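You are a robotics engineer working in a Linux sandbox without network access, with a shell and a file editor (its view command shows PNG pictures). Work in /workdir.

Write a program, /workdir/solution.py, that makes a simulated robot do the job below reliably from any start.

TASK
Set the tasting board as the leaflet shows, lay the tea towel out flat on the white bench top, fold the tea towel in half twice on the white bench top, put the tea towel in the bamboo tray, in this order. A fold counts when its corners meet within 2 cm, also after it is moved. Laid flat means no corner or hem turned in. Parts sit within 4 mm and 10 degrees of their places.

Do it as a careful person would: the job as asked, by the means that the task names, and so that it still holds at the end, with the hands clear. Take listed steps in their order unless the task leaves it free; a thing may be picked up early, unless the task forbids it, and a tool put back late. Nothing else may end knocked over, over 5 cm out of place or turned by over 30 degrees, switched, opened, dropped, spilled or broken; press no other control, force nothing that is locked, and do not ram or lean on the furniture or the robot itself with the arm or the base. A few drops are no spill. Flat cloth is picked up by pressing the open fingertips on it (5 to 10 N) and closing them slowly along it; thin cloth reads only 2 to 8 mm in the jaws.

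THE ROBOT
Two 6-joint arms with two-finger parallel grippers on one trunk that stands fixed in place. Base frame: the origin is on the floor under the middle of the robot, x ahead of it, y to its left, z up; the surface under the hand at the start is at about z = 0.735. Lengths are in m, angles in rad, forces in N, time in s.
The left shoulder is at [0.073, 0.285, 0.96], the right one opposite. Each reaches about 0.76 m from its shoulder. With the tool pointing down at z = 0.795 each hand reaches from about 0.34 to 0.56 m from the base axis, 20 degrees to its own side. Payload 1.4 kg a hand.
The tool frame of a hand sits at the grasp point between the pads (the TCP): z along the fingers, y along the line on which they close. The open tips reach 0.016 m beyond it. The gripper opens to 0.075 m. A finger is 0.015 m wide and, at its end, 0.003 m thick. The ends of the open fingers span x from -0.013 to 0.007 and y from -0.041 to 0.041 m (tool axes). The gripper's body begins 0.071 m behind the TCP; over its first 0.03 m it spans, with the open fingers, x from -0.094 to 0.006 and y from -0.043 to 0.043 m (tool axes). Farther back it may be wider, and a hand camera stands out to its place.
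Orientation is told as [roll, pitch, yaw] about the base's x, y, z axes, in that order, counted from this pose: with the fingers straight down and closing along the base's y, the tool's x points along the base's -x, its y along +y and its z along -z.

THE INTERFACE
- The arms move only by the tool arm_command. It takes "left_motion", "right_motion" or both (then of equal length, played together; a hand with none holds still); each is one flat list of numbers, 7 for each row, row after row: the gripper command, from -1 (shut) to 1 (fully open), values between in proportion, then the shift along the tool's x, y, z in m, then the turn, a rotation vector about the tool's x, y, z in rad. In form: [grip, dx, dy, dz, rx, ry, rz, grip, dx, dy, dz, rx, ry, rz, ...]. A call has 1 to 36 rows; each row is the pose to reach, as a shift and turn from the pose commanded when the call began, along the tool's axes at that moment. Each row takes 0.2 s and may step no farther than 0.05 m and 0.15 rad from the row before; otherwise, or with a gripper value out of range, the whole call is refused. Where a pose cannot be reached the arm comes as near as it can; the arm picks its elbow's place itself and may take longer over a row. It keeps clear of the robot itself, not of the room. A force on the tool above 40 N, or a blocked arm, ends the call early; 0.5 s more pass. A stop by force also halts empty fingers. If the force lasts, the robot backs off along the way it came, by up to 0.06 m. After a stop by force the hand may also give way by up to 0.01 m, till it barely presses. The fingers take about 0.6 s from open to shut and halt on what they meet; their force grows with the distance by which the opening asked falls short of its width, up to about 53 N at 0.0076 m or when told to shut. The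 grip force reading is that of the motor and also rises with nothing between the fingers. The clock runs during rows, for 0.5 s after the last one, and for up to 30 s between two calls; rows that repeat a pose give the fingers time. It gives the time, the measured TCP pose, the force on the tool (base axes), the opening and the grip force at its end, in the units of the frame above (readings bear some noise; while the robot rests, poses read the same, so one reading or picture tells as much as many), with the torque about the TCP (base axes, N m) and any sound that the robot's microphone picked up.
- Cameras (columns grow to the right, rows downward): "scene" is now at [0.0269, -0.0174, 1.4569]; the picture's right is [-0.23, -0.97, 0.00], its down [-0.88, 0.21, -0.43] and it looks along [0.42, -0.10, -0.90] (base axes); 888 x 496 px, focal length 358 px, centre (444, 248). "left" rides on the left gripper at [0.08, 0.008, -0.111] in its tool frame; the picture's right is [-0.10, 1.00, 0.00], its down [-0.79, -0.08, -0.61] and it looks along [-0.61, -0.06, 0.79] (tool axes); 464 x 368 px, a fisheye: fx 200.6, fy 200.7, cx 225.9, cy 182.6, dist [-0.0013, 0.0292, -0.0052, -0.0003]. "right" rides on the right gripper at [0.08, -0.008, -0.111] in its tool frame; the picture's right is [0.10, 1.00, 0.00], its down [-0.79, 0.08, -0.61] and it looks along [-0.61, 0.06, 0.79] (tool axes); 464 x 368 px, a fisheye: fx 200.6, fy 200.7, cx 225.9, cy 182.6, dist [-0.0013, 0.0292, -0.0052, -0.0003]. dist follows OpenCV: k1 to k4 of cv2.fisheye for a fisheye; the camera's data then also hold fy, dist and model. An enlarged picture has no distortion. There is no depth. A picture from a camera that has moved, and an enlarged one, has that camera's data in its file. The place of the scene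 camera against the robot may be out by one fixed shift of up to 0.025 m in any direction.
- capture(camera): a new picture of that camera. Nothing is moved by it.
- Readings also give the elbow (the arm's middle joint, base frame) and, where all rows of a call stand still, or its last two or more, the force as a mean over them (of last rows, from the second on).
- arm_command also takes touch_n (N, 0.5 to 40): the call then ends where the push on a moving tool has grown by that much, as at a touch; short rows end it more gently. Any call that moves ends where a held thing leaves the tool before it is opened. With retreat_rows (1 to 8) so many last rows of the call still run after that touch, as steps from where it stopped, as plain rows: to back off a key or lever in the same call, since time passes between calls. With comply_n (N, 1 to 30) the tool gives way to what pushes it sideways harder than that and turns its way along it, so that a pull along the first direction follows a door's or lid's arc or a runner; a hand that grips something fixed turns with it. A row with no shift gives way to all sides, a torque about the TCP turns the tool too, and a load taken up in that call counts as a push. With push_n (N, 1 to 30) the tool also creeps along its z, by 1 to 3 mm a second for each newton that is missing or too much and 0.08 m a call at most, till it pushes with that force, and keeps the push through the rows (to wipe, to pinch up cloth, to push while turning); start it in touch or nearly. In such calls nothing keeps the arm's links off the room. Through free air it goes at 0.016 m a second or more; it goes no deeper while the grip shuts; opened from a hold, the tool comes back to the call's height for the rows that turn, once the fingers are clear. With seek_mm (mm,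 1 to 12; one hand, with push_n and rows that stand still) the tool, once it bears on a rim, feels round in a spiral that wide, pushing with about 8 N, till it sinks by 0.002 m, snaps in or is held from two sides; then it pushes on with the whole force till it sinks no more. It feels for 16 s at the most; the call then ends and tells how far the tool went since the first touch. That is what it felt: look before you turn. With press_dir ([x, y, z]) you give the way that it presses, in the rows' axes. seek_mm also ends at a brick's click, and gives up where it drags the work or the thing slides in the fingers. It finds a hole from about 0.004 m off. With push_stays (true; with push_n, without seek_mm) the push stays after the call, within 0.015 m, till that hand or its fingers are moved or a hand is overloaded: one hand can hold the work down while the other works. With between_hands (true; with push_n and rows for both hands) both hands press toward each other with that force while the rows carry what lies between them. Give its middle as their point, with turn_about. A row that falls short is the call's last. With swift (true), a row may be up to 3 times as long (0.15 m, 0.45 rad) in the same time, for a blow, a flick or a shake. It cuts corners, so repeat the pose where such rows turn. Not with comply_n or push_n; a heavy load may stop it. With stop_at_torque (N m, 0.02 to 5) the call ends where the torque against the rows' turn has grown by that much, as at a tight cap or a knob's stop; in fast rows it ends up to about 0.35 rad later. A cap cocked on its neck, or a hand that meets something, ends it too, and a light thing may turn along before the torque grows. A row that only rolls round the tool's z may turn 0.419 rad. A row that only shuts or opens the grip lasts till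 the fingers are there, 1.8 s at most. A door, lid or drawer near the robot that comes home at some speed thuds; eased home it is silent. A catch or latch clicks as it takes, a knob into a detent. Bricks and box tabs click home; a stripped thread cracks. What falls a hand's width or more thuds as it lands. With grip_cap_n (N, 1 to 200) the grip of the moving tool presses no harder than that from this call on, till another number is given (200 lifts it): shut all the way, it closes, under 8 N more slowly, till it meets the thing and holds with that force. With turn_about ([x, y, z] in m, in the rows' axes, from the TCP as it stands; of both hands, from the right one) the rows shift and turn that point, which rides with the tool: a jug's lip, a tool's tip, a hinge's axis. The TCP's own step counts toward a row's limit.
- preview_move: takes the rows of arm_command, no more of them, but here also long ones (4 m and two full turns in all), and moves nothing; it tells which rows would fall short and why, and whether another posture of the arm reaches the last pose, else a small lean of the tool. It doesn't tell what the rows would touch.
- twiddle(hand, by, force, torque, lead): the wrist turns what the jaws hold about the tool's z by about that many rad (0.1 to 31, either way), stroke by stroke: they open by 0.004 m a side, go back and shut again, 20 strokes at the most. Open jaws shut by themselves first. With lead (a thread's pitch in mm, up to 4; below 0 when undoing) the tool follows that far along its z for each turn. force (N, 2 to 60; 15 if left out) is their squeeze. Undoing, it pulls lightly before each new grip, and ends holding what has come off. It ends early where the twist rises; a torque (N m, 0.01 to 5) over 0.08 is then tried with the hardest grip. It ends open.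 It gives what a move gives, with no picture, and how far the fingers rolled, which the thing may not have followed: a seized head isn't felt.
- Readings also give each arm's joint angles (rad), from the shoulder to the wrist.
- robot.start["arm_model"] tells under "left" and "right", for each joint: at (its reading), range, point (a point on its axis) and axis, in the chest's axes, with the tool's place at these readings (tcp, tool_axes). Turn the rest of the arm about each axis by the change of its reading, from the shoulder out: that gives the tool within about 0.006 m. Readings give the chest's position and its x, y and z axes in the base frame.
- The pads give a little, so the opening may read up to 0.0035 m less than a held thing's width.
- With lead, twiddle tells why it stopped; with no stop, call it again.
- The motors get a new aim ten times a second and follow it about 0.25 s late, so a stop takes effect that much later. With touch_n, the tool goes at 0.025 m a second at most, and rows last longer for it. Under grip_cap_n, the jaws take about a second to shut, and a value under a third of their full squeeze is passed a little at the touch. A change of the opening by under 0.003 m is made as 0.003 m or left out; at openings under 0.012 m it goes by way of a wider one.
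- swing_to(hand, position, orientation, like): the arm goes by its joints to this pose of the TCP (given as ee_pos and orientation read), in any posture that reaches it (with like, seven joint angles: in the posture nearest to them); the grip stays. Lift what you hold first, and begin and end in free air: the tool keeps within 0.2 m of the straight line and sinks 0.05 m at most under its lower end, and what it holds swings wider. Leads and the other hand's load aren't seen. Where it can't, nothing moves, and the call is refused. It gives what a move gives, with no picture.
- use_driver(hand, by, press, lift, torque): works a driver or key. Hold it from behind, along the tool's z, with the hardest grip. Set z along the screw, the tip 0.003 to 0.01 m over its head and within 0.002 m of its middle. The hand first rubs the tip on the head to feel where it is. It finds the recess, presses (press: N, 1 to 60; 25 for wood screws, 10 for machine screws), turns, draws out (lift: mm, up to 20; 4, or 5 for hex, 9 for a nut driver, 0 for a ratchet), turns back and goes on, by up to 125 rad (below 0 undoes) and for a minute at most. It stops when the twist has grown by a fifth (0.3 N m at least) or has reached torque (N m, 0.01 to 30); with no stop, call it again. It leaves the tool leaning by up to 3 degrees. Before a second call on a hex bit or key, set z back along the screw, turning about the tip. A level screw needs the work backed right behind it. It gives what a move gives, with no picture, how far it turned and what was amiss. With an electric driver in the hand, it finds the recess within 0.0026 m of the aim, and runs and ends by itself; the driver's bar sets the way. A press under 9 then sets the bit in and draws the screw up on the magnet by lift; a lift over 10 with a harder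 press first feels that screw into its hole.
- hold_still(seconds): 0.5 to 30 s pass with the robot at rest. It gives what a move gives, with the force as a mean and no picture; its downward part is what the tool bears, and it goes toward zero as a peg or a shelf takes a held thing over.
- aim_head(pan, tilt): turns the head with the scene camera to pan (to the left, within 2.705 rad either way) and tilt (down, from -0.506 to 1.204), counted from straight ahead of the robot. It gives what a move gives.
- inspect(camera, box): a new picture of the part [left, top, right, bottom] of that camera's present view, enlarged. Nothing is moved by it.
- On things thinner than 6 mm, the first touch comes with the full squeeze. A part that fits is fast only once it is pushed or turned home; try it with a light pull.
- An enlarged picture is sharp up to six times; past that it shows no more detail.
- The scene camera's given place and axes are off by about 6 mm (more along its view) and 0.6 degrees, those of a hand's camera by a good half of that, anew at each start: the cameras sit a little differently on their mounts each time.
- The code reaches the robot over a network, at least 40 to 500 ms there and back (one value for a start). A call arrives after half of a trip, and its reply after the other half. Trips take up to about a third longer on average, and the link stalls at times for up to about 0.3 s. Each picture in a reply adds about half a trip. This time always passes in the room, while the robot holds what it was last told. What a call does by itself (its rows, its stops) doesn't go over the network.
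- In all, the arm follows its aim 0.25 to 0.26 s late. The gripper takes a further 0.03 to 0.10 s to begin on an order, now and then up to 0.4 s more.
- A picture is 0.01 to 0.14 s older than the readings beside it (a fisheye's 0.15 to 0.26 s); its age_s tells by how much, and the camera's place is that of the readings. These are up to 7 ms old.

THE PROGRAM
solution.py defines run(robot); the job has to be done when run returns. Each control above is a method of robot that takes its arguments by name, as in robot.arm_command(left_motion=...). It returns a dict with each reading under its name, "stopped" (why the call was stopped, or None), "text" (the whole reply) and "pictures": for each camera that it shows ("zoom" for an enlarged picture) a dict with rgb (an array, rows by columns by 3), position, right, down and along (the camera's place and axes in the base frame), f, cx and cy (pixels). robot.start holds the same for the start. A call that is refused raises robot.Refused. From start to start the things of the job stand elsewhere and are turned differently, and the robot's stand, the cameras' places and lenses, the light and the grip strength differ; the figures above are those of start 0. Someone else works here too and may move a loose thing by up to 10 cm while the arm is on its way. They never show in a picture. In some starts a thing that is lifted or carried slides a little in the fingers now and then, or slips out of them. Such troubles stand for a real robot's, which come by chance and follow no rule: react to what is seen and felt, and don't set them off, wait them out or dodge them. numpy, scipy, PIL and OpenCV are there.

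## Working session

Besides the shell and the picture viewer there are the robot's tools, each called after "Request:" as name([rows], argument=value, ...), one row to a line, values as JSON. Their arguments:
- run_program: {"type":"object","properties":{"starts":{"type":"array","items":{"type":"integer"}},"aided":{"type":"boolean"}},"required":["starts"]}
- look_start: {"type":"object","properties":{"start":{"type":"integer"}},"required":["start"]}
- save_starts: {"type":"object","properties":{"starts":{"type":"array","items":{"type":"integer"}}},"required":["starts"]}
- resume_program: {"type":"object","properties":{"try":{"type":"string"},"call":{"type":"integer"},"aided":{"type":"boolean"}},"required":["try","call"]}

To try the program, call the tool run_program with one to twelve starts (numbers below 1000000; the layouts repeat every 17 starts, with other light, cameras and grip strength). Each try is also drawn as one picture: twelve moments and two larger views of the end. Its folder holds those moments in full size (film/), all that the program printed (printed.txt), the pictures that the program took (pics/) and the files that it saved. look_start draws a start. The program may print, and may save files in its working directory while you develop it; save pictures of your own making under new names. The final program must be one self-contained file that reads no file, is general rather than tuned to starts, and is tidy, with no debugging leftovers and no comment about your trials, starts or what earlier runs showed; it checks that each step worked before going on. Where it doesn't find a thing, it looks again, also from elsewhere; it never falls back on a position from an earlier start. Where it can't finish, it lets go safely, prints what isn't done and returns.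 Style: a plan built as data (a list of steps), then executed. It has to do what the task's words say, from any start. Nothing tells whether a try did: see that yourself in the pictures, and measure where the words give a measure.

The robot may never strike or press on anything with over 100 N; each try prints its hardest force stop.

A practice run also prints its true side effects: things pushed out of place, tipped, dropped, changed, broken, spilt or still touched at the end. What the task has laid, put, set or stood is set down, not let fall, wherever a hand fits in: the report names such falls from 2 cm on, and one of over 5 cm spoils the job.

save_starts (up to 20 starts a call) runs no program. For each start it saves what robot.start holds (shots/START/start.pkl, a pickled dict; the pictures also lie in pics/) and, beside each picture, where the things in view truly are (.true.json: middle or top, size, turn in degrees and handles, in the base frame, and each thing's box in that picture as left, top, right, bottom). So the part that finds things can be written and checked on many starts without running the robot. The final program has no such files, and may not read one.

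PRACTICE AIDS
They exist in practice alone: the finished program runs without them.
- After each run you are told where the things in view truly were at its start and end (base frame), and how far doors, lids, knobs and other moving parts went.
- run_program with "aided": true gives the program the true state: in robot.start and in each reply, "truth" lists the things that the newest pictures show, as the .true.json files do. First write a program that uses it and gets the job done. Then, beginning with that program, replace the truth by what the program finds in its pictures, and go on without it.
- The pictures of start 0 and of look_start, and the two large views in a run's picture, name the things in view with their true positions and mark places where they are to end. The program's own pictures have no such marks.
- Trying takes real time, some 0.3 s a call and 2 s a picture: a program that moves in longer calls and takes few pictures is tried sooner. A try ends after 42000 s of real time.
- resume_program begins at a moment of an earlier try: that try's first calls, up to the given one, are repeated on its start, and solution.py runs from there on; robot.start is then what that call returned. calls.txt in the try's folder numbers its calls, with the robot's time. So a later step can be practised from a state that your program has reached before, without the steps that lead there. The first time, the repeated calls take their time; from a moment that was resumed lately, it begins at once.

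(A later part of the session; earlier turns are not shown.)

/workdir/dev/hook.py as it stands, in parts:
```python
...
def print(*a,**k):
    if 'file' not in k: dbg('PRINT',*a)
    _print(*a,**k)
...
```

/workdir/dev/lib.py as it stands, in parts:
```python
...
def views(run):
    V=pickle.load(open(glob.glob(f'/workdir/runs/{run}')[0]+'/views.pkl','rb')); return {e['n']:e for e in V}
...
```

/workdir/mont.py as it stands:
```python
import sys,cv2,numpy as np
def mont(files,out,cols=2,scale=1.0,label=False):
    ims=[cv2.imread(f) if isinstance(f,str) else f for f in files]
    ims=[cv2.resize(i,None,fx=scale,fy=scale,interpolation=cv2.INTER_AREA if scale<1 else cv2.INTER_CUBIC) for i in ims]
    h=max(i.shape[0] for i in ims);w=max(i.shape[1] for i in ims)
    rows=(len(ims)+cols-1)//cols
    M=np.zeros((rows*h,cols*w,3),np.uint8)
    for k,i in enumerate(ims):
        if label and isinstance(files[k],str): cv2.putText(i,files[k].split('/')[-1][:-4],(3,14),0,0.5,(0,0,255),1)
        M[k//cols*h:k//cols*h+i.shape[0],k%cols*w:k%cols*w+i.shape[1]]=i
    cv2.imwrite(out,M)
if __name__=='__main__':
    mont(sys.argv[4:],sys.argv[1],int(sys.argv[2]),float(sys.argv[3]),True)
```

```bash
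cd /workdir; cat src/g_tea.py src/z_plan.py; cat dev/lib.py dev/hook.py dev/build.py dev/show.py
```

```text
# ---------------------------------------------------------------- setting the board

Grasp = namedtuple("Grasp", "ease hand lean take put")  # take, put: the tool's yaw at both ends
LEANS = (0.0, 0.12, 0.25, 0.38, 0.5, 0.62)
YAWS = np.radians(np.arange(0, 360, 10))
PART_GRIP = 20.0


def holding(kind, place, yaw, lean):
    """The tool's pose when it holds a part that stands in this place."""
    R = tool_axes(yaw, lean)
    return Pose(place.p + UP * kind.held_at - R[:, 2] * (TIP - kind.sunk), R)


def open_for(kind, taking):
    return min(kind.width + (0.024 if taking else 0.012), FULL_OPENING)


def ease_table(job, hand, kind, place, taking, without=None):
    """How well a hand can hold a part in a place, for each lean and each yaw from the part's own."""
    room, cloth = Room(job.blocks(without)), Room(b for b in job.cloth_blocks if norm(b.pose.p - place.p) < 0.12)
    balls = hand_balls(open_for(kind, taking))
    sight = np.array([[0.08 * share, 0, -0.111 * share, 0.0] for share in (0.25, 0.4, 0.55, 0.7)])
    table = np.full((len(LEANS), len(YAWS)), -9.0)
    for (i, lean), (j, turn) in itertools.product(enumerate(LEANS), enumerate(YAWS)):
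        askew = abs(math.sin(turn)) if kind is POT else 0.0
        tool = holding(kind, place, place.yaw + turn, lean)
        reach = min(job.rig.slack(hand, tool), job.rig.slack(hand, tool.shifted(0.045 * UP)) + 0.2)
        if askew > 0.58 or reach < 0:
            continue
        clear = min(room.gap(tool, balls) / 0.013, room.gap(tool, sight) / 0.01 + 0.5)
        cost = 0.5 * lean ** 2 + 0.15 * lean + 0.3 * askew ** 2 + 0.03 * abs(wrap(place.yaw + turn - facing_out(hand, tool.p)))
        cost += 12 * min(max(0.006 - cloth.gap(tool, balls), 0), 0.03)
        cost += sum(0.3 for who, tried in job.failed
                    if who == hand and norm(tried.p - tool.p) < 0.03 and norm(rotvec(tried.R.T @ tool.R)) < 0.3)
        if clear > 0.1:
            table[i, j] = min(reach, clear, 1.0) - cost
    return table


def best_grasp(hand, kind, start, takes, goal, puts):
    """The best way for one hand to move a part, from the ease tables at both ends."""
    pairs = np.minimum(takes[:, :, None], puts[:, None, :]) + 0.3 * (takes[:, :, None] + puts[:, None, :])
    if kind is POT:
        pairs = np.where(np.eye(len(YAWS), dtype=bool), pairs, -99.0)
    i, j, k = np.unravel_index(pairs.argmax(), pairs.shape)
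    return Grasp(min(takes[i, j], puts[i, k]), hand, LEANS[i], start.yaw + YAWS[j], goal.yaw + YAWS[k])


def free_spots(job, kind, without=None):
    """Places on the bare bench with room for a part and the fingers."""
    room = Room(job.blocks(without) + job.cloth_blocks)
    grid = lifted(list(itertools.product(np.arange(0.24, 0.6, 0.04), np.arange(-0.6, 0.61, 0.04))), BENCH_Z)
    need = 0.075 if kind is POT else 0.055
    return [p for p, free in zip(grid, room.distance(grid)) if free > need and job.in_open(p, 0.06)]


def plan_move(job, part, goal):
    """A grasp that takes a part to its goal, or to a stop on the bench from where another grasp does."""
    kind = part.kind
    takes = {hand: ease_table(job, hand, kind, part.pose, True, part) for hand in SIDES}
    puts = {hand: ease_table(job, hand, kind, goal, False, part) for hand in SIDES}
    direct = max(best_grasp(hand, kind, part.pose, takes[hand], goal, puts[hand]) for hand in SIDES)
    best = (direct.ease + 0.15, direct, None)
    if direct.ease < 0.25:
        spots = sorted(free_spots(job, kind, part), key=lambda p: sum(
            min(abs(norm(p[:2] - shoulder(hand)[:2]) - 0.38) + 0.1 * (ease.max() < 0.3) * 9 for hand, ease in end.items())
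            for end in (takes, puts)) + 0.1 * norm(p - part.pose.p))
        for spot, yaw in itertools.product(spots[:6], np.arange(8) * np.pi / 4 if kind is POT else [0.0]):
            stop = upright(spot, yaw)
            there = {hand: ease_table(job, hand, kind, stop, True, part) for hand in SIDES}
            first = max(best_grasp(hand, kind, part.pose, takes[hand], stop, there[hand]) for hand in SIDES)
            second = max(best_grasp(hand, kind, stop, there[hand], goal, puts[hand]) for hand in SIDES)
            best = max(best, (min(first.ease, second.ease), first, stop), key=lambda option: option[0])
    if best[1].ease < -2:
        raise Trouble(f"no hand can move the {kind.name}")
    return best[1:]


def fit_in_hand_view(job, hand, view, kind, guess, shift, tilt):
    """A part's pose in an enlarged picture by a hand's camera."""
    reach = (0.06 if kind is POT else 0.035) + 1.5 * shift
    close = job.rig.zoom(hand, view, guess(UP * kind.height * 0.6) + reach * np.concatenate([np.eye(3), -np.eye(3)]))
    fit = fit_part(kind, [close], guess, shift, tilt)
    if fit.share < 0.45:
        raise Trouble(f"the hand's camera doesn't show the {kind.name} clearly")
    if kind is POT:
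        return spout_turn(close, fit.pose, np.arange(-0.6, 0.61, 0.1)), close
    return fit.pose, close


def sight_part(job, hand, part, far):
    """Sets a hand right by a standing part as its camera sees it."""
    view, kind, guess = job.hand_view(hand), part.kind, part.pose
    if far:
        if job.rig.twist[hand].trace() > 2.99999:
            with contextlib.suppress(Trouble):
                job.sight_board(hand, view, job.on_board())
        lift = guess.p[2] - BENCH_Z
        view.pose = view.pose.shifted(-UP * lift)
        spots = spots_of(kind, view, guess.p, 0.1)
        view.pose = view.pose.shifted(UP * lift)
        spot = min(spots, key=lambda s: norm(s - guess.p[:2]), default=guess.p[:2])
        if norm(spot - guess.p[:2]) < 0.045:
            guess = Pose(at(spot, guess.p[2]), guess.R)
    seen, close = fit_in_hand_view(job, hand, view, kind, guess, 0.01 if far else 0.004, 0.05 if far else 0.02)
    dbg("part seen", (seen.p - part.pose.p) * 1e3, np.degrees(rotvec(seen.R @ part.pose.R.T)))
    if norm(seen.p[:2] - part.pose.p[:2]) > 0.04 or abs(wrap(seen.yaw - part.pose.yaw)) > 0.3:
        raise Trouble(f"the {kind.name} isn't where it was")
    job.rig.register(hand, [view, close], Pose(seen.p, turn_between(UP, seen.R[:, 2])), upright(part.pose.p))


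def take(job, part, grasp):
    rig, hand, kind = job.rig, grasp.hand, part.kind
    tool = holding(kind, part.pose, grasp.take, grasp.lean)
    job.failed.append((hand, tool))
    job.come_to(hand, drawn_in(rig, hand, tool.shifted(UP * (0.05 if kind is not POT else 0.06))), open_for(kind, True))
    sight_part(job, hand, part, True)
    rig.move({hand: [drawn_in(rig, hand, tool.shifted(UP * (kind.height - kind.held_at + kind.sunk + 0.008)), 0.0)]}, pace=0.015)
    sight_part(job, hand, part, False)
    rig.nudge(hand, tool.at_height(rig.pose(hand).p[2]), near=0.003)
    rig.move({hand: [tool]}, pace=0.008)
    sight_part(job, hand, part, False)
    rig.nudge(hand, tool, near=0.0013)
    dbg("at grasp", tool.inverse()(rig.pose(hand).p) * 1e3)
    rig.grip([hand], kind.width + 0.005)
    rig.grip([hand], 0.0, grip_cap_n=PART_GRIP)
    rig.grip([hand], 0.0, rows=3)
    dbg("width", rig.width(hand), rig.state[hand + "_finger_force"])
    if abs(rig.width(hand) - kind.width) > 0.005:
        raise Trouble(f"the fingers missed the {kind.name}")
    standing = part.pose if kind is POT else upright(part.pose.p, grasp.take)
    job.held[hand] = Part(kind, rig.pose(hand).inverse() @ standing)
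    job.loose = [other for other in job.loose if other is not part]
    job.failed.pop()


def sight_held(job, hand, view):
    """Finds how the part sits in the fingers; gives its pose in the room."""
    rig, (kind, held) = job.rig, job.held[hand]
    if rig.width(hand) < kind.width - 0.008:
        raise Trouble(f"the {kind.name} has slipped out")
    seen, _ = fit_in_hand_view(job, hand, view, kind, rig.pose(hand) @ held, 0.005, 0.1)
    job.held[hand] = Part(kind, rig.pose(hand).inverse() @ seen)
    dbg("held", (job.held[hand].pose.p - held.p) * 1e3, np.degrees(rotvec(job.held[hand].pose.R @ held.R.T)))
    return seen


def tool_for(job, hand, place):
    """The tool's pose that has the held part in this place."""
    return place @ job.held[hand].pose.inverse()


def carry(job, hand, place):
    """Takes the held part low over the other things to a place."""
    rig, (kind, held) = job.rig, job.held[hand]
    body = np.concatenate([kind.body[::8], POT_LIMBS[:, :3]]) if kind is POT else kind.body[::8]
    balls = np.concatenate([hand_balls(kind.width), np.insert(held(body), 3, 0.002, axis=1)])
    tool = tool_for(job, hand, place)
    way = way_over(rig, hand, tool.at_height(max(tool.p[2], rig.pose(hand).p[2] + 0.015)), balls,
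                   Room(job.blocks() + job.cloth_blocks))
    rig.move({hand: way[:1]}, pace=0.015)
    rig.move({hand: way[1:]})


def let_go(job, hand):
    rig, kind = job.rig, job.held.pop(hand).kind
    rig.grip([hand], open_for(kind, False), rows=2)
    rig.move({hand: [drawn_in(rig, hand, rig.pose(hand).shifted(0.028 * UP), 0.0)]}, pace=0.012)


def stand_on_bench(job, hand, place):
    rig = job.rig
    carry(job, hand, place.shifted(0.02 * UP))
    with contextlib.suppress(Trouble):
        sight_held(job, hand, job.hand_view(hand))
    rig.move({hand: [tool_for(job, hand, place.shifted(0.012 * UP))]}, pace=0.015)
    for depth in (0.006, 0.012, 0.018):
        tool = tool_for(job, hand, place.shifted(-depth * UP))
        rig.move({hand: [tool]}, pace=0.004)
        if rig.pose(hand).p[2] > tool.p[2] + 0.004:
            break
    let_go(job, hand)


def seat_pose(job, seat):
    """Where a part belongs now; the lid goes by the pot as it stands."""
    if seat.kind is LID:
        return job.board @ upright(at(job.placed["teapot"].p, seat.place.p[2]))
    return job.board @ seat.place


def misfit(seen, place):
    """A part's distance from its place, its height over it and its tilt."""
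    return norm((seen.p - place.p)[:2]), seen.p[2] - place.p[2], math.acos(min(seen.R[2, 2], 1.0))


def set_in_seat(job, grasp, seat):
    """Lowers the held part into its seat by eye."""
    rig, hand, kind = job.rig, grasp.hand, seat.kind
    depth = 0.007 if kind is LID else SEAT_DEPTH

    def goal(height):
        place = seat_pose(job, seat)
        return upright(place.p + height * UP, place.yaw if kind is POT else grasp.put)

    carry(job, hand, goal(depth + 0.022))
    for _ in range(12):
        view = job.hand_view(hand)
        part = Part(kind, sight_held(job, hand, view))
        if job.sight_board(hand, view, job.on_board() + [part]):
            eases = ease_table(job, hand, kind, seat_pose(job, seat), False)[LEANS.index(grasp.lean)]
            k = int(round(wrap(grasp.put - goal(0).yaw) / YAWS[1])) if kind is POT else eases.argmax()
            k = int(round(wrap(tool_yaw(tool_for(job, hand, goal(0))) - goal(0).yaw) / YAWS[1])) if kind is POT else k
            if eases[k] < -2:
                raise Trouble("the board has been moved out of this grasp's reach")
            grasp = grasp._replace(put=seat_pose(job, seat).yaw + YAWS[k])
            carry(job, hand, goal(depth + 0.022))
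            continue
        seen = rig.pose(hand) @ job.held[hand].pose
        off, height, tilt = misfit(seen, goal(0))
        dbg("seat", (seen.p - goal(0).p) * 1e3, np.degrees(tilt), np.degrees(wrap(seen.yaw - goal(0).yaw)))
        if height < 0.002 and off < 0.003 and tilt < 0.07:
            return
        if height > depth + 0.008:
            above = tool_for(job, hand, goal(depth + 0.004))
            rig.move({hand: [above.shifted(min(height - depth - 0.004, 0.015) * UP), above]}, pace=0.012)
            rig.nudge(hand, above, near=0.0012, tries=2)
        elif height > depth - 0.002 and (off > 0.0009 or tilt > 0.035):
            rig.nudge(hand, tool_for(job, hand, goal(max(min(height, depth + 0.004), depth + 0.001))), near=0.0005)
        else:
            rig.move({hand: [tool_for(job, hand, goal(-0.003))]}, pace=0.003)
    raise Trouble(f"the {kind.name} doesn't go into its place")


def place_part(job, seat):
    """Puts a loose part of the right kind in a seat and checks how it sits."""
    if seat.name in job.placed:
        return
    for _ in range(3):
        job.survey()
        goal = seat_pose(job, seat)
        parts = [part for part in job.loose if part.kind is seat.kind]
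        if not parts:
            raise Trouble(f"no loose {seat.kind.name} is in view")
        part = min(parts, key=lambda p: norm(p.pose.p - goal.p))
        grasp, stop = plan_move(job, part, goal)
        dbg("grasp", seat.name, *grasp, stop and stop.p)
        take(job, part, grasp)
        if stop is None:
            break
        stand_on_bench(job, grasp.hand, stop if seat.kind is POT else upright(stop.p, grasp.put))
    else:
        raise Trouble(f"the {seat.kind.name} can't be brought to its place")
    hand = grasp.hand
    set_in_seat(job, grasp, seat)
    guess = job.rig.pose(hand) @ job.held[hand].pose
    let_go(job, hand)
    view = job.hand_view(hand)
    job.sight_board(hand, view, job.on_board() + [Part(seat.kind, guess)])
    seen, _ = fit_in_hand_view(job, hand, view, seat.kind, guess, 0.003, 0.03)
    off, height, tilt = misfit(seen, job.board @ seat.place)
    turn = abs(wrap(seen.yaw - job.board.yaw)) if seat.kind is POT else 0.0
    dbg("PLACED", seat.name, (job.board.inverse()(seen.p) - seat.place.p) * 1e3, np.degrees(tilt), np.degrees(turn))
    if off > 0.0033 or height > 0.0025 or tilt > 0.1 or turn > 0.12:
        raise Trouble(f"the {seat.kind.name} doesn't sit right")
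    job.placed[seat.name] = job.board.inverse() @ levelled(seen, (job.board @ seat.place).p[2])
# ---------------------------------------------------------------- the plan

def get_ready(job):
    with contextlib.suppress(Trouble, AttributeError):
        job.rig.call("aim_head", pan=0.0, tilt=1.05)
    job.survey()


def finish(job):
    job.park()


def let_go_safely(job):
    """Sets down what the hands hold and lifts them clear."""
    rig = job.rig
    for hand in SIDES:
        if hand in job.held and rig.width(hand) > job.held[hand].kind.width - 0.008:
            kind, held = job.held[hand]
            now = rig.pose(hand) @ held
            spots = [p for p in free_spots(job, kind) if rig.slack(hand, tool_for(job, hand, Pose(p, now.R))) > 0.3]
            stand_on_bench(job, hand, upright(min(spots, key=lambda p: norm(p - now.p), default=at(now.p, BENCH_Z)), now.yaw))
        job.held.pop(hand, None)
        if rig.pose(hand).p[2] < 0.885:
            rig.grip([hand], min(max(rig.width(hand) + 0.01, rig.opening[hand]), FULL_OPENING))
            job.rise(hand)


Step = namedtuple("Step", "name action arguments tries")
PLAN = [
    Step("look the bench over", get_ready, (), 3),
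    *(Step(f"put the {seat.name} in its place", place_part, (seat,), 6) for seat in SEATS),
    Step("take the hands clear", finish, (), 2),
]


def carry_out(job, step):
    for _ in range(step.tries):
        try:
            step.action(job, *step.arguments)
            return True
        except Trouble as trouble:
            print(f"{step.name}: {trouble}")
            with contextlib.suppress(Trouble):
                let_go_safely(job)
    return False


def run(robot):
    job = Job(robot)
    for number, step in enumerate(PLAN):
        dbg("STEP", step.name)
        if not carry_out(job, step):
            print("Not done:", "; ".join(left.name for left in PLAN[number:]))
            return
    print("Done.")
import glob as _g
def dbg(*a): print('   #',*[np.round(x,4) if isinstance(x,(float,np.ndarray,np.floating)) else x for x in a])
for _f in sorted(_g.glob('/workdir/src/*.py')):
    exec(compile(open(_f).read(),_f,'exec'))
import pickle,sys,glob
sys.path.insert(0,'/workdir')
from mont import mont
np.set_printoptions(precision=4,suppress=True,linewidth=170)
def bgr(v): return np.clip(v.rgb[...,::-1]*200,0,255).astype(np.uint8).copy()
def dots(im,uv,c=(0,0,255),r=1):
    for p in np.asarray(uv).reshape(-1,2):
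        if np.all(np.abs(p)<5000): cv2.circle(im,(int(round(p[0]*16)),int(round(p[1]*16))),int(r*16),c,-1,cv2.LINE_AA,4)
    return im
def tr(e,name): return [t for t in e['truth'] if t['name']==name and 'centre' in t]
def views(run):
    V=pickle.load(open(glob.glob(f'/workdir/runs/{run}')[0]+'/views.pkl','rb')); return {e['n']:e for e in V}
def view_of(e):
    p=dict(e['pic']); p['rgb']=cv2.imdecode(p['rgb'],-1); v=View(p,e['white']); v.pose=Pose(*e['pose']); return v
import time as _time, pickle as _pickle, traceback as _tb
np.set_printoptions(precision=3,suppress=True,linewidth=200)
_log=open('dbg.txt','w'); _S=dict(n=0,rig=None,t0=_time.time(),views=[])
def dbg(*a):
    r=_S['rig']; t=r.state.get('clock',0) if r else 0
    print(f"{_S['n']:4d} {t:6.1f}",*[np.round(x,4) if isinstance(x,(float,np.ndarray,np.floating)) else x for x in a],file=_log,flush=True)
_call=Rig.call
def _c(self,tool,**k):
    _S['rig']=self; r=_call(self,tool,**k); _S['n']+=1
    if r.get('truth') is not None: _S['truth']=r['truth']
    return r
Rig.call=_c
_view=Rig.view
def _v(self,camera,picture,white=None):
    v=_view(self,camera,picture,white)
    _S['views'].append(dict(n=_S['n'],cam=camera,pic={k:(cv2.imencode('.png',x)[1] if k=='rgb' else x) for k,x in picture.items()},white=v.white,pose=tuple(v.pose),truth=_S.get('truth'),tools={h:tuple(self.pose(h)) for h in SIDES},state={k:x for k,x in self.state.items() if k not in('pictures','text','truth','arm_model')}))
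    return v
Rig.view=_v
_print=print
def print(*a,**k):
    if 'file' not in k: dbg('PRINT',*a)
    _print(*a,**k)
_run=run
def run(robot):
    try: globals().get('main',_run)(robot)
    except Exception:
        dbg(_tb.format_exc()); _print(_tb.format_exc()[-600:])
    finally:
        _pickle.dump(_S['views'],open('views.pkl','wb')); _print('real',int(_time.time()-_S['t0']),'clock',_S['rig'].state.get('clock'),'calls',_S['n'])
"""build.py [final | extra.py ...]: joins src/ into solution.py"""
import sys,glob,re
src='\n\n'.join(open(f).read() for f in sorted(glob.glob('/workdir/src/*.py')))
if sys.argv[1:]==['final']:
    src=re.sub(r'(?m)^ *(else:\n *)?dbg\(.*\n(?= *\S|\n)',lambda m:'',src) if False else src
    src=re.sub(r'(?m)^( *)else:\n\1    dbg\(.*\n(?!\1    )','',src)
    src=re.sub(r'(?m)^ *dbg\(.*\n','',src)
else:
    src+='\n\n'+open('/workdir/dev/hook.py').read()+''.join('\n\n'+open(f).read() for f in sys.argv[1:])
compile(src,'solution.py','exec')
open('/workdir/solution.py','w').write(src); print(len(src.splitlines()),'lines')
from lib import *
run=sys.argv[1]; V=views(run); ims=[]
for n in sys.argv[4:]:
    k=min(V,key=lambda k:abs(k-int(n))); v=view_of(V[k]); im=bgr(v); cv2.putText(im,f"{k} {V[k]['cam']}",(3,14),0,.5,(0,0,255),1); ims.append(im)
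mont(ims,'../pics/a.png',int(sys.argv[2]),float(sys.argv[3]))
```

```bash
cd /workdir; ls runs shots; cat shots/3/pics/*scene*.true.json | python3 -c "
import json,sys
d=json.load(sys.stdin)
print(json.dumps(d)[:3000])"; ls runs/009_start3 runs/006*; cat runs/009_start3/printed.txt | head -30
```

```text
runs:
002_start0
003_start0
004_start3
005_start9
006_start10
006_start14
006_start9
007_start2
008_start17
008_start18
008_start19
008_start20
008_start22
008_start24
008_start25
008_start27
008_start28
008_start30
008_start32
008_start33
009_start3

shots:
0
1
10
11
12
13
14
15
16
2
3
4
5
6
7
8
9
{"time_s": 0.0, "things": [{"name": "tasting board", "centre": [0.556, -0.256, 0.743], "size": [0.2, 0.15, 0.016], "yaw": -97.0, "tilt": 0, "foot_top_z": [0.735, 0.751], "box": [520, 248, 595, 307]}, {"name": "clay teapot", "centre": [0.399, -0.103, 0.759], "size": [0.104, 0.058, 0.048], "yaw": -90.0, "tilt": 0, "foot_top_z": [0.735, 0.783], "box": [487, 303, 525, 327]}, {"name": "teapot lid", "centre": [0.383, -0.39, 0.748], "size": [0.044, 0.044, 0.027], "yaw": -79.0, "tilt": 0, "foot_top_z": [0.735, 0.762], "box": [607, 330, 626, 347]}, {"name": "tasting cup", "centre": [0.397, -0.281, 0.752], "size": [0.05, 0.05, 0.035], "yaw": -70.0, "tilt": 0, "foot_top_z": [0.735, 0.77], "box": [565, 315, 586, 335]}, {"name": "tasting cup", "centre": [0.313, -0.231, 0.752], "size": [0.05, 0.05, 0.035], "yaw": -104.0, "tilt": 0, "foot_top_z": [0.735, 0.77], "box": [547, 343, 569, 365]}, {"name": "tasting cup", "centre": [0.338, -0.504, 0.752], "size": [0.05, 0.05, 0.035], "yaw": 117.0, "tilt": 0, "foot_top_z": [0.735, 0.77], "box": [661, 349, 687, 372]}, {"name": "tea towel", "centre": [0.555, 0.071, 0.749], "corners": [[0.659, 0.025, 0.759], [0.573, 0.199, 0.736], [0.483, 0.091, 0.743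], [0.565, -0.067, 0.736]], "top_z": 0.783, "own_corners": [[0.573, 0.199, 0.736], [0.509, 0.095, 0.736], [0.577, -0.025, 0.736], [0.617, 0.094, 0.736]], "lies_open": 0.35, "box": [417, 236, 494, 287]}, {"name": "white bench top", "top": [0.62, 0.04, 0.735], "size": [1.16, 0.68], "yaw": -90.0}, {"name": "bamboo tray", "top": [0.46, 0.375, 0.739], "size": [0.2, 0.2], "yaw": -90.0}, {"name": "bamboo tray", "centre": [0.46, 0.375, 0.746], "size": [0.215, 0.215, 0.022], "yaw": -90.0, "tilt": 0, "foot_top_z": [0.735, 0.757], "box": [290, 243, 384, 316]}, {"name": "dosing cup", "centre": [0.47, -0.8, 0.754], "size": [0.037, 0.037, 0.038], "yaw": -90.0, "tilt": 0, "foot_top_z": [0.735, 0.773], "box": [763, 320, 772, 331]}, {"name": "dosing cup", "centre": [0.54, -0.81, 0.754], "size": [0.037, 0.037, 0.038], "yaw": -90.0, "tilt": 0, "foot_top_z": [0.735, 0.773]}, {"name": "dosing cup", "centre": [0.465, -0.87, 0.754], "size": [0.037, 0.037, 0.038], "yaw": -90.0, "tilt": 0, "foot_top_z": [0.735, 0.773]}, {"name": "dosing cup", "centre": [0.61, -0.81, 0.754], "size": [0.037, 0.037, 0.038], "yaw": -90.0, "tilt": 0, "foot_top_z": [0.735, 0.773]}]}
runs/006_start10:
calls.txt
film
film.png
log.pkl
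mlog.pkl
pics
printed.txt
solution.py

runs/006_start14:
calls.txt
film
film.png
log.pkl
mlog.pkl
pics
printed.txt
solution.py

runs/006_start9:
calls.txt
film
film.png
log.pkl
mlog.pkl
pics
printed.txt
solution.py

runs/009_start3:
calls.txt
dbg.txt
film
film.png
pics
printed.txt
solution.py
views.pkl
put the teapot in its place: the hand's camera doesn't show the board clearly
put the teapot in its place: the hand's camera doesn't show the board clearly
put the teapot in its place: the hand's camera doesn't show the board clearly
put the teapot in its place: the teapot doesn't go into its place
put the lid in its place: right hand out of reach, approached as far as the arm can: row 1 (row 1: the arm can't take that pose from this posture; short by 0.003 m and 0.052 rad)
put the lid in its place: the hand's camera doesn't show the lid clearly
put the lid in its place: the hand's camera doesn't show the lid clearly
put the lid in its place: the hand's camera doesn't show the lid clearly
put the lid in its place: the hand's camera doesn't show the lid clearly
put the lid in its place: right hand out of reach, approached as far as the arm can: row 1 (row 1: the arm can't take that pose from this posture; short by 0.007 m and 0.052 rad)
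Not done: put the lid in its place; put the cup 1 in its place; put the cup 2 in its place; put the cup 3 in its place; take the hands clear
real 1023 clock 788.0 calls 723
```

```bash
cd /workdir; cat runs/009_start3/dbg.txt | cut -c1-170 | head -150
```

```text
   0    0.0 STEP look the bench over
  11    5.3 not a cup [0.484 0.63 ] 0.0703
  12    5.3 not a cup [0.544 0.628] 0.1094
  12    5.3 survey [ 0.565 -0.252  0.751] -96.5107 [] ('teapot', [0.407, -0.098, 0.735]) ('lid', [0.392, -0.387, 0.735]) ('cup', [0.321, -0.227, 0.735]) ('cup', [0.405, -
  12    5.3 STEP put the teapot in its place
  20    5.3 not a cup [0.484 0.63 ] 0.0703
  21    5.3 not a cup [0.544 0.628] 0.1094
  21    5.3 survey [ 0.565 -0.252  0.751] -96.5134 [] ('teapot', [0.407, -0.098, 0.735]) ('lid', [0.392, -0.387, 0.735]) ('cup', [0.405, -0.277, 0.735]) ('cup', [0.321, -
  21    5.3 grasp teapot 0.5291 right 0.5 1.2125 1.1081 None
  25   22.8 fingers right [ 0.001  0.001 -0.002] 0.8438
  25   22.8 board seen [7.472 7.316 1.011] [-1.277 -1.512  3.092] 1.0
  26   22.8 part seen [-3.088  0.276  1.238] [-0.953 -0.     0.573]
  30   26.6 part seen [-0.357  0.43   0.657] [-0.223  0.058  0.573]
  35   32.0 part seen [ 0.482 -2.055  0.604] [-0.702  0.351  1.719]
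  38   36.3 at grasp [-0.941  0.837  0.199]
  41   40.5 width 0.0568 17.0
  46   46.4 held [-0.85   1.787  0.04 ] [-0.51   0.188 -1.025]
  46   46.4 board seen [-1.024  0.111 -1.757] [ 0.607  0.724 -0.009] 0.8469
  46   46.4 seat [-3.522 -0.077 27.053] 1.0988 1.1107
  52   52.6 held [-1.257  0.767  0.815] [-0.995 -3.717  0.581]
  52   52.6 board seen [-4.199 -0.421 -1.603] [-2.111 -1.67   1.549] 0.2486
  52   52.6 PRINT put the teapot in its place: the hand's camera doesn't show the board clearly
  57   58.8 held [-0.54  -0.062  0.092] [-0.267 -1.375  0.125]
  72   70.6 not a cup [0.484 0.63 ] 0.0
  73   70.6 not a cup [0.544 0.628] 0.1094
  73   70.6 survey [ 0.565 -0.253  0.751] -96.5145 [] ('teapot', [0.559, -0.445, 0.735]) ('lid', [0.392, -0.387, 0.735]) ('cup', [0.321, -0.227, 0.735]) ('cup', [0.405, -
  73   70.6 grasp teapot 0.5448 right 0.5 1.0425 1.108 None
  78   81.3 part seen [-3.02  2.8  -0.37] [-0.053  0.283  1.719]
  82   85.0 part seen [0.452 1.764 0.406] [-0.2    0.065  2.292]
  86   89.4 part seen [-0.502 -0.681  0.34 ] [-0.747  0.703  2.865]
  86   89.4 at grasp [0.257 1.152 0.016]
  89   95.0 width 0.0568 17.0
  94  100.1 held [ 0.392  2.045 -0.344] [-1.376  0.067 -2.512]
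  94  100.1 board seen [ 2.598 -2.068 -0.886] [ 1.064 -1.004  0.083] 0.9048
  94  100.1 seat [-6.99   4.508 26.185] 1.8524 3.1174
 100  106.3 held [-0.469  0.257  0.588] [-0.224  0.082  0.127]
 100  106.3 board seen [-4.893 -0.554 -1.234] [-1.991 -3.032  1.439] 0.2604
 100  106.3 PRINT put the teapot in its place: the hand's camera doesn't show the board clearly
 105  112.4 held [ 0.379 -0.412 -0.361] [ 0.696 -0.011  0.266]
 120  124.3 not a cup [0.484 0.628] 0.0
 121  124.3 not a cup [0.544 0.628] 0.1094
 121  124.3 survey [ 0.565 -0.252  0.751] -96.5202 [] ('teapot', [0.56, -0.442, 0.735]) ('lid', [0.392, -0.387, 0.735]) ('cup', [0.405, -0.277, 0.735]) ('cup', [0.321, -0
 121  124.3 grasp teapot 0.5448 right 0.5 1.0625 1.1079 None
 126  135.2 part seen [-2.936  0.586 -0.595] [-0.013  0.359  1.146]
 130  139.0 part seen [0.448 1.947 0.583] [-0.173  0.156  1.719]
 134  143.5 part seen [-0.623 -0.316  0.646] [-0.764  0.66   2.865]
 136  146.7 at grasp [-0.794 -0.146  0.239]
 139  151.1 width 0.0568 16.2
 144  156.1 held [-0.345 -1.553 -0.686] [-0.787 -0.178 -2.178]
 144  156.1 board seen [ 3.152 -1.759 -1.298] [ 1.042 -1.071  0.049] 0.8919
 144  156.1 seat [-2.289  2.91  27.278] 1.2593 2.3669
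 150  162.3 held [-5.128 -0.383  3.479] [-0.069 -2.442 -1.927]
 150  162.3 board seen [-5.754 -2.644 -1.248] [-2.01  -2.966  1.152] 0.2749
 150  162.3 PRINT put the teapot in its place: the hand's camera doesn't show the board clearly
 170  180.1 not a cup [0.484 0.628] 0.0
 171  180.1 not a cup [0.544 0.628] 0.1094
 171  180.1 survey [ 0.564 -0.265  0.751] -98.4213 [] ('teapot', [0.573, -0.423, 0.735]) ('lid', [0.392, -0.387, 0.735]) ('cup', [0.321, -0.227, 0.735]) ('cup', [0.405, -
 171  180.1 grasp teapot 0.4118 right 0.5 1.128 0.9002 None
 176  190.8 part seen [-3.094  0.554 -0.113] [-0.011  0.297  0.573]
 180  194.5 part seen [0.406 1.109 0.441] [-0.147  0.144  1.146]
 184  198.8 part seen [-0.297  0.796  0.098] [-0.821  0.444  2.292]
 184  198.8 at grasp [ 0.61  -0.109 -0.452]
 187  204.3 width 0.0576 16.3
 192  209.2 held [ 0.666  1.832 -0.286] [-1.83   0.243 -2.91 ]
 192  209.2 board seen [ 3.611 -3.373 -0.324] [ 0.562 -1.628 -0.15 ] 0.8715
 192  209.2 seat [-11.04    5.416  17.335] 3.2612 3.9409
 198  215.6 held [-0.469 -0.161 -0.478] [ 0.067  0.788 -0.035]
 198  215.6 board seen [ 0.267 -0.474  0.262] [ 0.025 -0.09  -0.11 ] 0.8476
 198  215.6 seat [-1.102  0.329  4.327] 1.2059 0.0761
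 205  222.3 held [-1.049  0.162  1.45 ] [-0.749 -0.396 -0.894]
 205  222.3 board seen [-0.188 -1.09  -0.596] [-0.013  0.032 -0.072] 0.8182
 205  222.3 seat [-0.258  2.012  3.671] 0.42 1.1386
 212  229.1 held [ 1.466  0.065 -1.864] [0.663 0.24  0.942]
 212  229.1 board seen [-1.292 -1.012  0.742] [ 0.028 -0.042 -0.423] 0.8182
 212  229.1 seat [-1.946 -0.892  6.062] 0.5117 -0.9289
 217  233.7 held [ 0.122 -0.279  0.044] [-0.078 -0.218  0.045]
 217  233.7 board seen [ 0.002  0.315 -0.538] [ 0.032 -0.004  0.122] 0.8242
 217  233.7 seat [ 0.096 -0.722  6.715] 0.0865 -0.2371
 221  237.9 held [-6.819  0.157  4.618] [ 0.002 -2.131 -2.001]
 221  237.9 board seen [-0.854  2.143 -0.736] [-0.079  0.18   0.252] 0.8144
 221  237.9 seat [ 3.849  5.638 -0.506] 2.3655 1.6753
 225  241.9 held [0.464 0.9   1.536] [-1.245  1.537 -1.244]
 225  241.9 board seen [-0.335 -2.708  0.06 ] [-0.099 -0.011 -0.434] 0.8214
 225  241.9 seat [ 3.7    5.8   -1.532] 0.5773 2.3313
 229  245.9 held [-1.298 -0.702 -0.218] [ 0.184 -2.062  1.886]
 229  245.9 board seen [ 0.397 -0.56   0.441] [ 0.024 -0.179 -0.097] 0.8155
 229  245.9 seat [ 5.447  6.016 -0.796] 2.9663 -1.0372
 233  249.9 held [-0.385  1.1   -0.177] [-1.997 -0.224  0.434]
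 233  249.9 board seen [-2.369 -0.478 -0.261] [-0.052  0.057 -0.309] 0.8623
 233  249.9 seat [ 4.151  5.771 -1.076] 2.2623 0.9724
 237  253.9 held [ 0.223 -0.764 -0.22 ] [ 1.838 -1.072 -0.966]
 237  253.9 board seen [ 0.009 -0.119  0.666] [-0.034 -0.037 -0.103] 0.8323
 237  253.9 seat [ 5.04   4.888 -0.559] 3.0463 0.4924
 241  257.9 held [-0.093  0.192 -0.092] [-0.242 -0.596  0.129]
 241  257.9 board seen [-1.245 -2.449 -0.491] [ 0.083  0.115 -0.456] 0.8253
 241  257.9 seat [ 4.363  5.091 -0.87 ] 1.4982 0.671
 245  261.9 held [-0.225  0.416  0.476] [-0.56  -0.769  0.29 ]
 245  261.9 board seen [-0.429 -0.726 -0.236] [-0.058 -0.057 -0.136] 0.8313
 245  261.9 seat [ 4.344  5.45  -1.176] 1.9018 0.5026
 246  264.6 PRINT put the teapot in its place: the teapot doesn't go into its place
 251  269.6 held [ 5.749 -1.018 -4.297] [1.981 0.304 2.247]
 266  281.6 not a cup [0.484 0.63 ] 0.0
 267  281.6 not a cup [0.544 0.628] 0.1094
 267  281.6 survey [ 0.556 -0.27   0.751] -100.3456 [] ('teapot', [0.512, -0.449, 0.735]) ('lid', [0.392, -0.387, 0.735]) ('cup', [0.321, -0.227, 0.735]) ('cup', [0.405, 
 267  281.6 grasp teapot 0.619 right 0.0 4.3187 4.3573 None
 272  292.3 part seen [-4.4    0.74  -2.386] [-4.714  1.39   2.863]
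 276  296.0 part seen [1.01  0.977 1.834] [-1.208  0.328  3.438]
 281  301.4 part seen [-0.784 -0.867 -0.452] [ 0.639 -0.373  4.011]
 284  305.7 at grasp [ 0.338 -0.    -0.301]
 287  310.2 width 0.056 16.4
 292  315.3 held [-1.18   1.806  0.097] [-0.131 -0.035 -4.012]
 292  315.3 board seen [ 2.459 -1.096 -0.687] [ 0.441 -0.523  2.059] 0.8586
 292  315.3 seat [-2.471 -0.909 24.24 ] 0.879 2.3118
 298  321.6 held [ 0.282 -0.017 -0.201] [ 0.498  1.012 -0.571]
 298  321.6 board seen [ 0.213 -1.248  0.599] [-0.06  -0.45  -0.162] 0.8564
 298  321.6 seat [-1.488  0.631  5.251] 1.285 0.5804
 305  328.4 held [ 0.153 -0.014 -0.019] [-0.065  0.208  0.002]
 305  328.4 board seen [ 0.115  1.754 -0.221] [-0.053  0.125  0.272] 0.8641
 305  328.4 seat [-0.392 -0.812  8.677] 0.3327 -0.0491
 312  335.1 held [ 0.246 -0.013 -0.112] [ 0.206 -0.068 -0.003]
 312  335.1 board seen [-0.084 -0.042  0.345] [ 0.037 -0.105  0.02 ] 0.8474
 312  335.1 seat [-1.923 -0.015  4.997] 0.7248 -0.0338
 319  342.0 held [0.029 0.182 0.312] [-0.337  0.25   0.006]
 319  342.0 board seen [-0.435 -1.092 -0.855] [-0.01   0.049 -0.14 ] 0.8736
 319  342.0 seat [1.244 0.189 7.367] 0.3367 0.1375
 326  348.8 held [ 0.122 -0.325 -0.167] [ 0.238 -0.098 -0.006]
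 326  348.8 board seen [ 0.121 -0.953  0.523] [-0.047 -0.012 -0.066] 0.8791
 326  348.8 seat [-0.928 -1.236  5.01 ] 0.5968 0.0144
 333  355.5 held [-0.852  0.063  0.077] [ 0.113 -0.22  -0.002]
 333  355.5 board seen [ 0.141 -0.306  0.108] [ 0.059 -0.121 -0.04 ] 0.8482
 333  355.5 seat [-1.385  0.282  5.846] 0.4936 -0.0578
 340  362.2 held [ 1.073  0.537 -0.358] [-0.585  0.314 -0.563]
 340  362.2 board seen [ 0.304  0.585 -0.162] [-0.011  0.102  0.029] 0.8564
 340  362.2 seat [-1.547 -0.446  3.624] 0.4875 0.4986
 347  369.0 held [-0.561 -0.31   0.337] [ 0.339 -0.126  0.568]
 347  369.0 board seen [-0.598  0.037  0.204] [ 0.014 -0.022 -0.052] 0.8394
 347  369.0 seat [-1.238 -0.859  1.381] 0.7215 -0.5817
 351  374.4 board seen [-0.085 -0.642  0.347] [-0.051 -0.118 -0.103] 0.9585
 352  374.4 PLACED teapot [ 1.452 -1.493 -0.317] 0.8156 0.5828
 352  374.4 STEP put the lid in its place
 361  379.3 not a cup [0.484 0.63 ] 0.0703
 362  379.3 not a cup [0.544 0.628] 0.1094
 362  379.3 survey [ 0.556 -0.27   0.751] -100.3874 ['teapot'] ('lid', [0.392, -0.387, 0.735]) ('cup', [0.405, -0.277, 0.735]) ('cup', [0.321, -0.227, 0.735]) ('cup', [0.
 362  379.3 grasp lid 0.6467 right 0.25 6.1086 -0.0068 None
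 367  389.3 part seen [-2.108 -5.625  0.576] [-1.816  3.786 -0.   ]
 371  393.0 part seen [-0.031 -0.306  0.491] [-0.27  -0.143 -0.   ]
 375  396.9 part seen [-0.386  0.08   0.06 ] [-0.06  -0.152  0.   ]
 376  399.0 at grasp [ 0.775 -0.44   0.532]
 379  403.8 width 0.0124 18.0
 384  409.8 held [-1.016  0.076  0.232] [-0.086 -1.864  0.029]
```

```bash
cd /workdir; nproc; cat runs/009_start3/dbg.txt | cut -c1-150 | sed -n '150,215p' | grep -v "not a" | head -50; cd dev; python3 - <<'E'
from lib import *
V=views('009*')
print([(k,V[k]['cam']) for k in V if 376<k<470])
E
```

```text
2
 384  409.8 held [-1.016  0.076  0.232] [-0.086 -1.864  0.029]
 384  409.8 board seen [ 2.488  2.442 -0.024] [ 0.206  0.419 -0.418] 0.9524
 384  409.8 seat [-2.185 -1.934 29.425] 2.1908 0.58
 390  415.8 held [ 1.384 -0.35  -0.745] [ 0.8   -9.083 -0.123]
 390  415.8 board seen [-0.439  0.011 -0.252] [-0.013 -0.081  0.071] 0.9583
 390  415.8 seat [-1.795 -0.622 12.091] 8.7625 0.0439
 391  418.1 PRINT put the lid in its place: right hand out of reach, approached as far as the arm can: row 1 (row 1: the arm can't take that pose from
 396  423.0 held [-1.821  0.011  0.642] [-0.838 11.006  0.223]
 411  435.1 survey [ 0.556 -0.27   0.751] -100.3809 ['teapot'] ('lid', [0.559, -0.441, 0.735]) ('cup', [0.321, -0.227, 0.735]) ('cup', [0.405, -0.277,
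 411  435.1 grasp lid 0.5639 right 0.38 5.9341 -0.0066 None
 416  445.5 part seen [-1.564 -2.925  0.474] [-0.519 -0.509  0.   ]
 420  449.4 part seen [ 0.031 -0.169 -0.062] [-0.056 -0.234 -0.   ]
 424  453.2 part seen [ 0.077 -0.037  0.058] [-0.051 -0.138  0.   ]
 424  453.2 at grasp [ 0.998 -0.494 -0.557]
 427  459.4 width 0.0124 19.5
 432  464.9 held [-0.727 -0.158  0.777] [-0.116 -0.304  0.045]
 432  464.9 board seen [2.041 2.742 0.048] [ 0.544  0.98  -0.028] 0.9943
 432  464.9 seat [-3.828 -0.313 27.784] 1.0648 0.0367
 438  470.9 held [ 1.305  0.357 -0.921] [-0.41  -4.595  0.155]
 438  470.9 board seen [-0.396 -1.38   0.619] [-0.009 -0.142 -0.269] 1.0
 438  470.9 seat [-2.36   0.968  8.061] 4.014 0.1667
 445  477.6 held [-1.119 -0.31   0.661] [ 0.361  2.906 -0.14 ]
 445  477.6 board seen [-0.176 -0.947 -0.139] [-0.158  0.019 -0.005] 0.9389
 445  477.6 seat [1.295 0.017 7.126] 3.0189 -0.031
 452  484.6 held [ 1.349 -0.15  -1.137] [ 0.509 -3.3   -0.159]
 452  484.6 board seen [ 0.002  2.126 -0.311] [0.055 0.036 0.179] 0.9551
 452  484.6 seat [-2.612 -1.595  7.161] 3.0963 -0.1308
 459  491.3 held [-0.856  0.272  0.711] [-0.658  3.746  0.225]
 459  491.3 board seen [-0.054 -1.309  0.543] [ 0.056 -0.044 -0.113] 0.9333
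 459  491.3 seat [0.187 1.746 3.964] 4.2689 0.2223
 463  495.2 PRINT put the lid in its place: the hand's camera doesn't show the lid clearly
 468  500.9 held [-0.952 -0.202  0.656] [ 0.183  1.001 -0.068]
 483  513.5 survey [ 0.556 -0.27   0.751] -100.387 ['teapot'] ('lid', [0.558, -0.441, 0.735]) ('cup', [0.405, -0.277, 0.735]) ('cup', [0.321, -0.227, 
 483  513.5 grasp lid 0.5639 right 0.38 5.9341 -0.0068 None
 488  523.5 part seen [-2.271 -0.962 -0.448] [-0.684 -0.439  0.   ]
 492  527.5 part seen [ 0.681  2.041 -0.117] [ 0.006 -0.175 -0.   ]
 496  531.4 part seen [0.134 0.462 0.464] [-0.015 -0.061 -0.   ]
 496  531.4 at grasp [ 0.957 -0.01  -0.28 ]
 499  537.4 width 0.0124 17.1
 504  542.9 held [-1.318 -0.197  0.758] [-0.034 -0.516  0.014]
 504  542.9 board seen [ 1.553 -0.303  0.085] [0.445 0.988 0.183] 1.0
 504  542.9 seat [-3.868  2.084 27.558] 1.2406 -0.025
 509  547.9 held [ 1.443 -0.084  0.013] [-0.896 -6.774  0.357]
 509  547.9 board seen [-0.357 -2.098 -0.369] [-0.044 -0.026 -0.318] 0.9941
 509  547.9 seat [-0.775  2.768 10.58 ] 6.8689 0.3388
 516  554.7 held [-0.266  0.018  0.023] [ 1.014 -3.661 -0.19 ]
 516  554.7 board seen [-0.485 -0.361  1.273] [-0.094 -0.077  0.05 ] 0.9516
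 516  554.7 seat [-1.494 -0.849  7.886] 3.3148 -0.1146
 523  561.5 held [-0.992  0.084 -0.78 ] [ 0.088  7.601 -0.012]
 523  561.5 board seen [-2.019 -0.079 -0.734] [-0.008  0.093  0.009] 0.9789
[(383, 'right'), (384, 'right'), (389, 'right'), (390, 'right'), (395, 'right'), (396, 'right'), (404, 'scene'), (405, 'scene'), (406, 'scene'), (407, 'scene'), (408, 'scene'), (409, 'scene'), (410, 'scene'), (411, 'scene'), (415, 'right'), (416, 'right'), (419, 'right'), (420, 'right'), (423, 'right'), (424, 'right'), (431, 'right'), (432, 'right'), (437, 'right'), (438, 'right'), (444, 'right'), (445, 'right'), (451, 'right'), (452, 'right'), (458, 'right'), (459, 'right'), (462, 'right'), (463, 'right'), (467, 'right'), (468, 'right')]
```

```bash
cd /workdir/dev; python3 show.py '009*' 4 0.62 384 390 445 463 46 212 221 352
```

```text
(no output)
```

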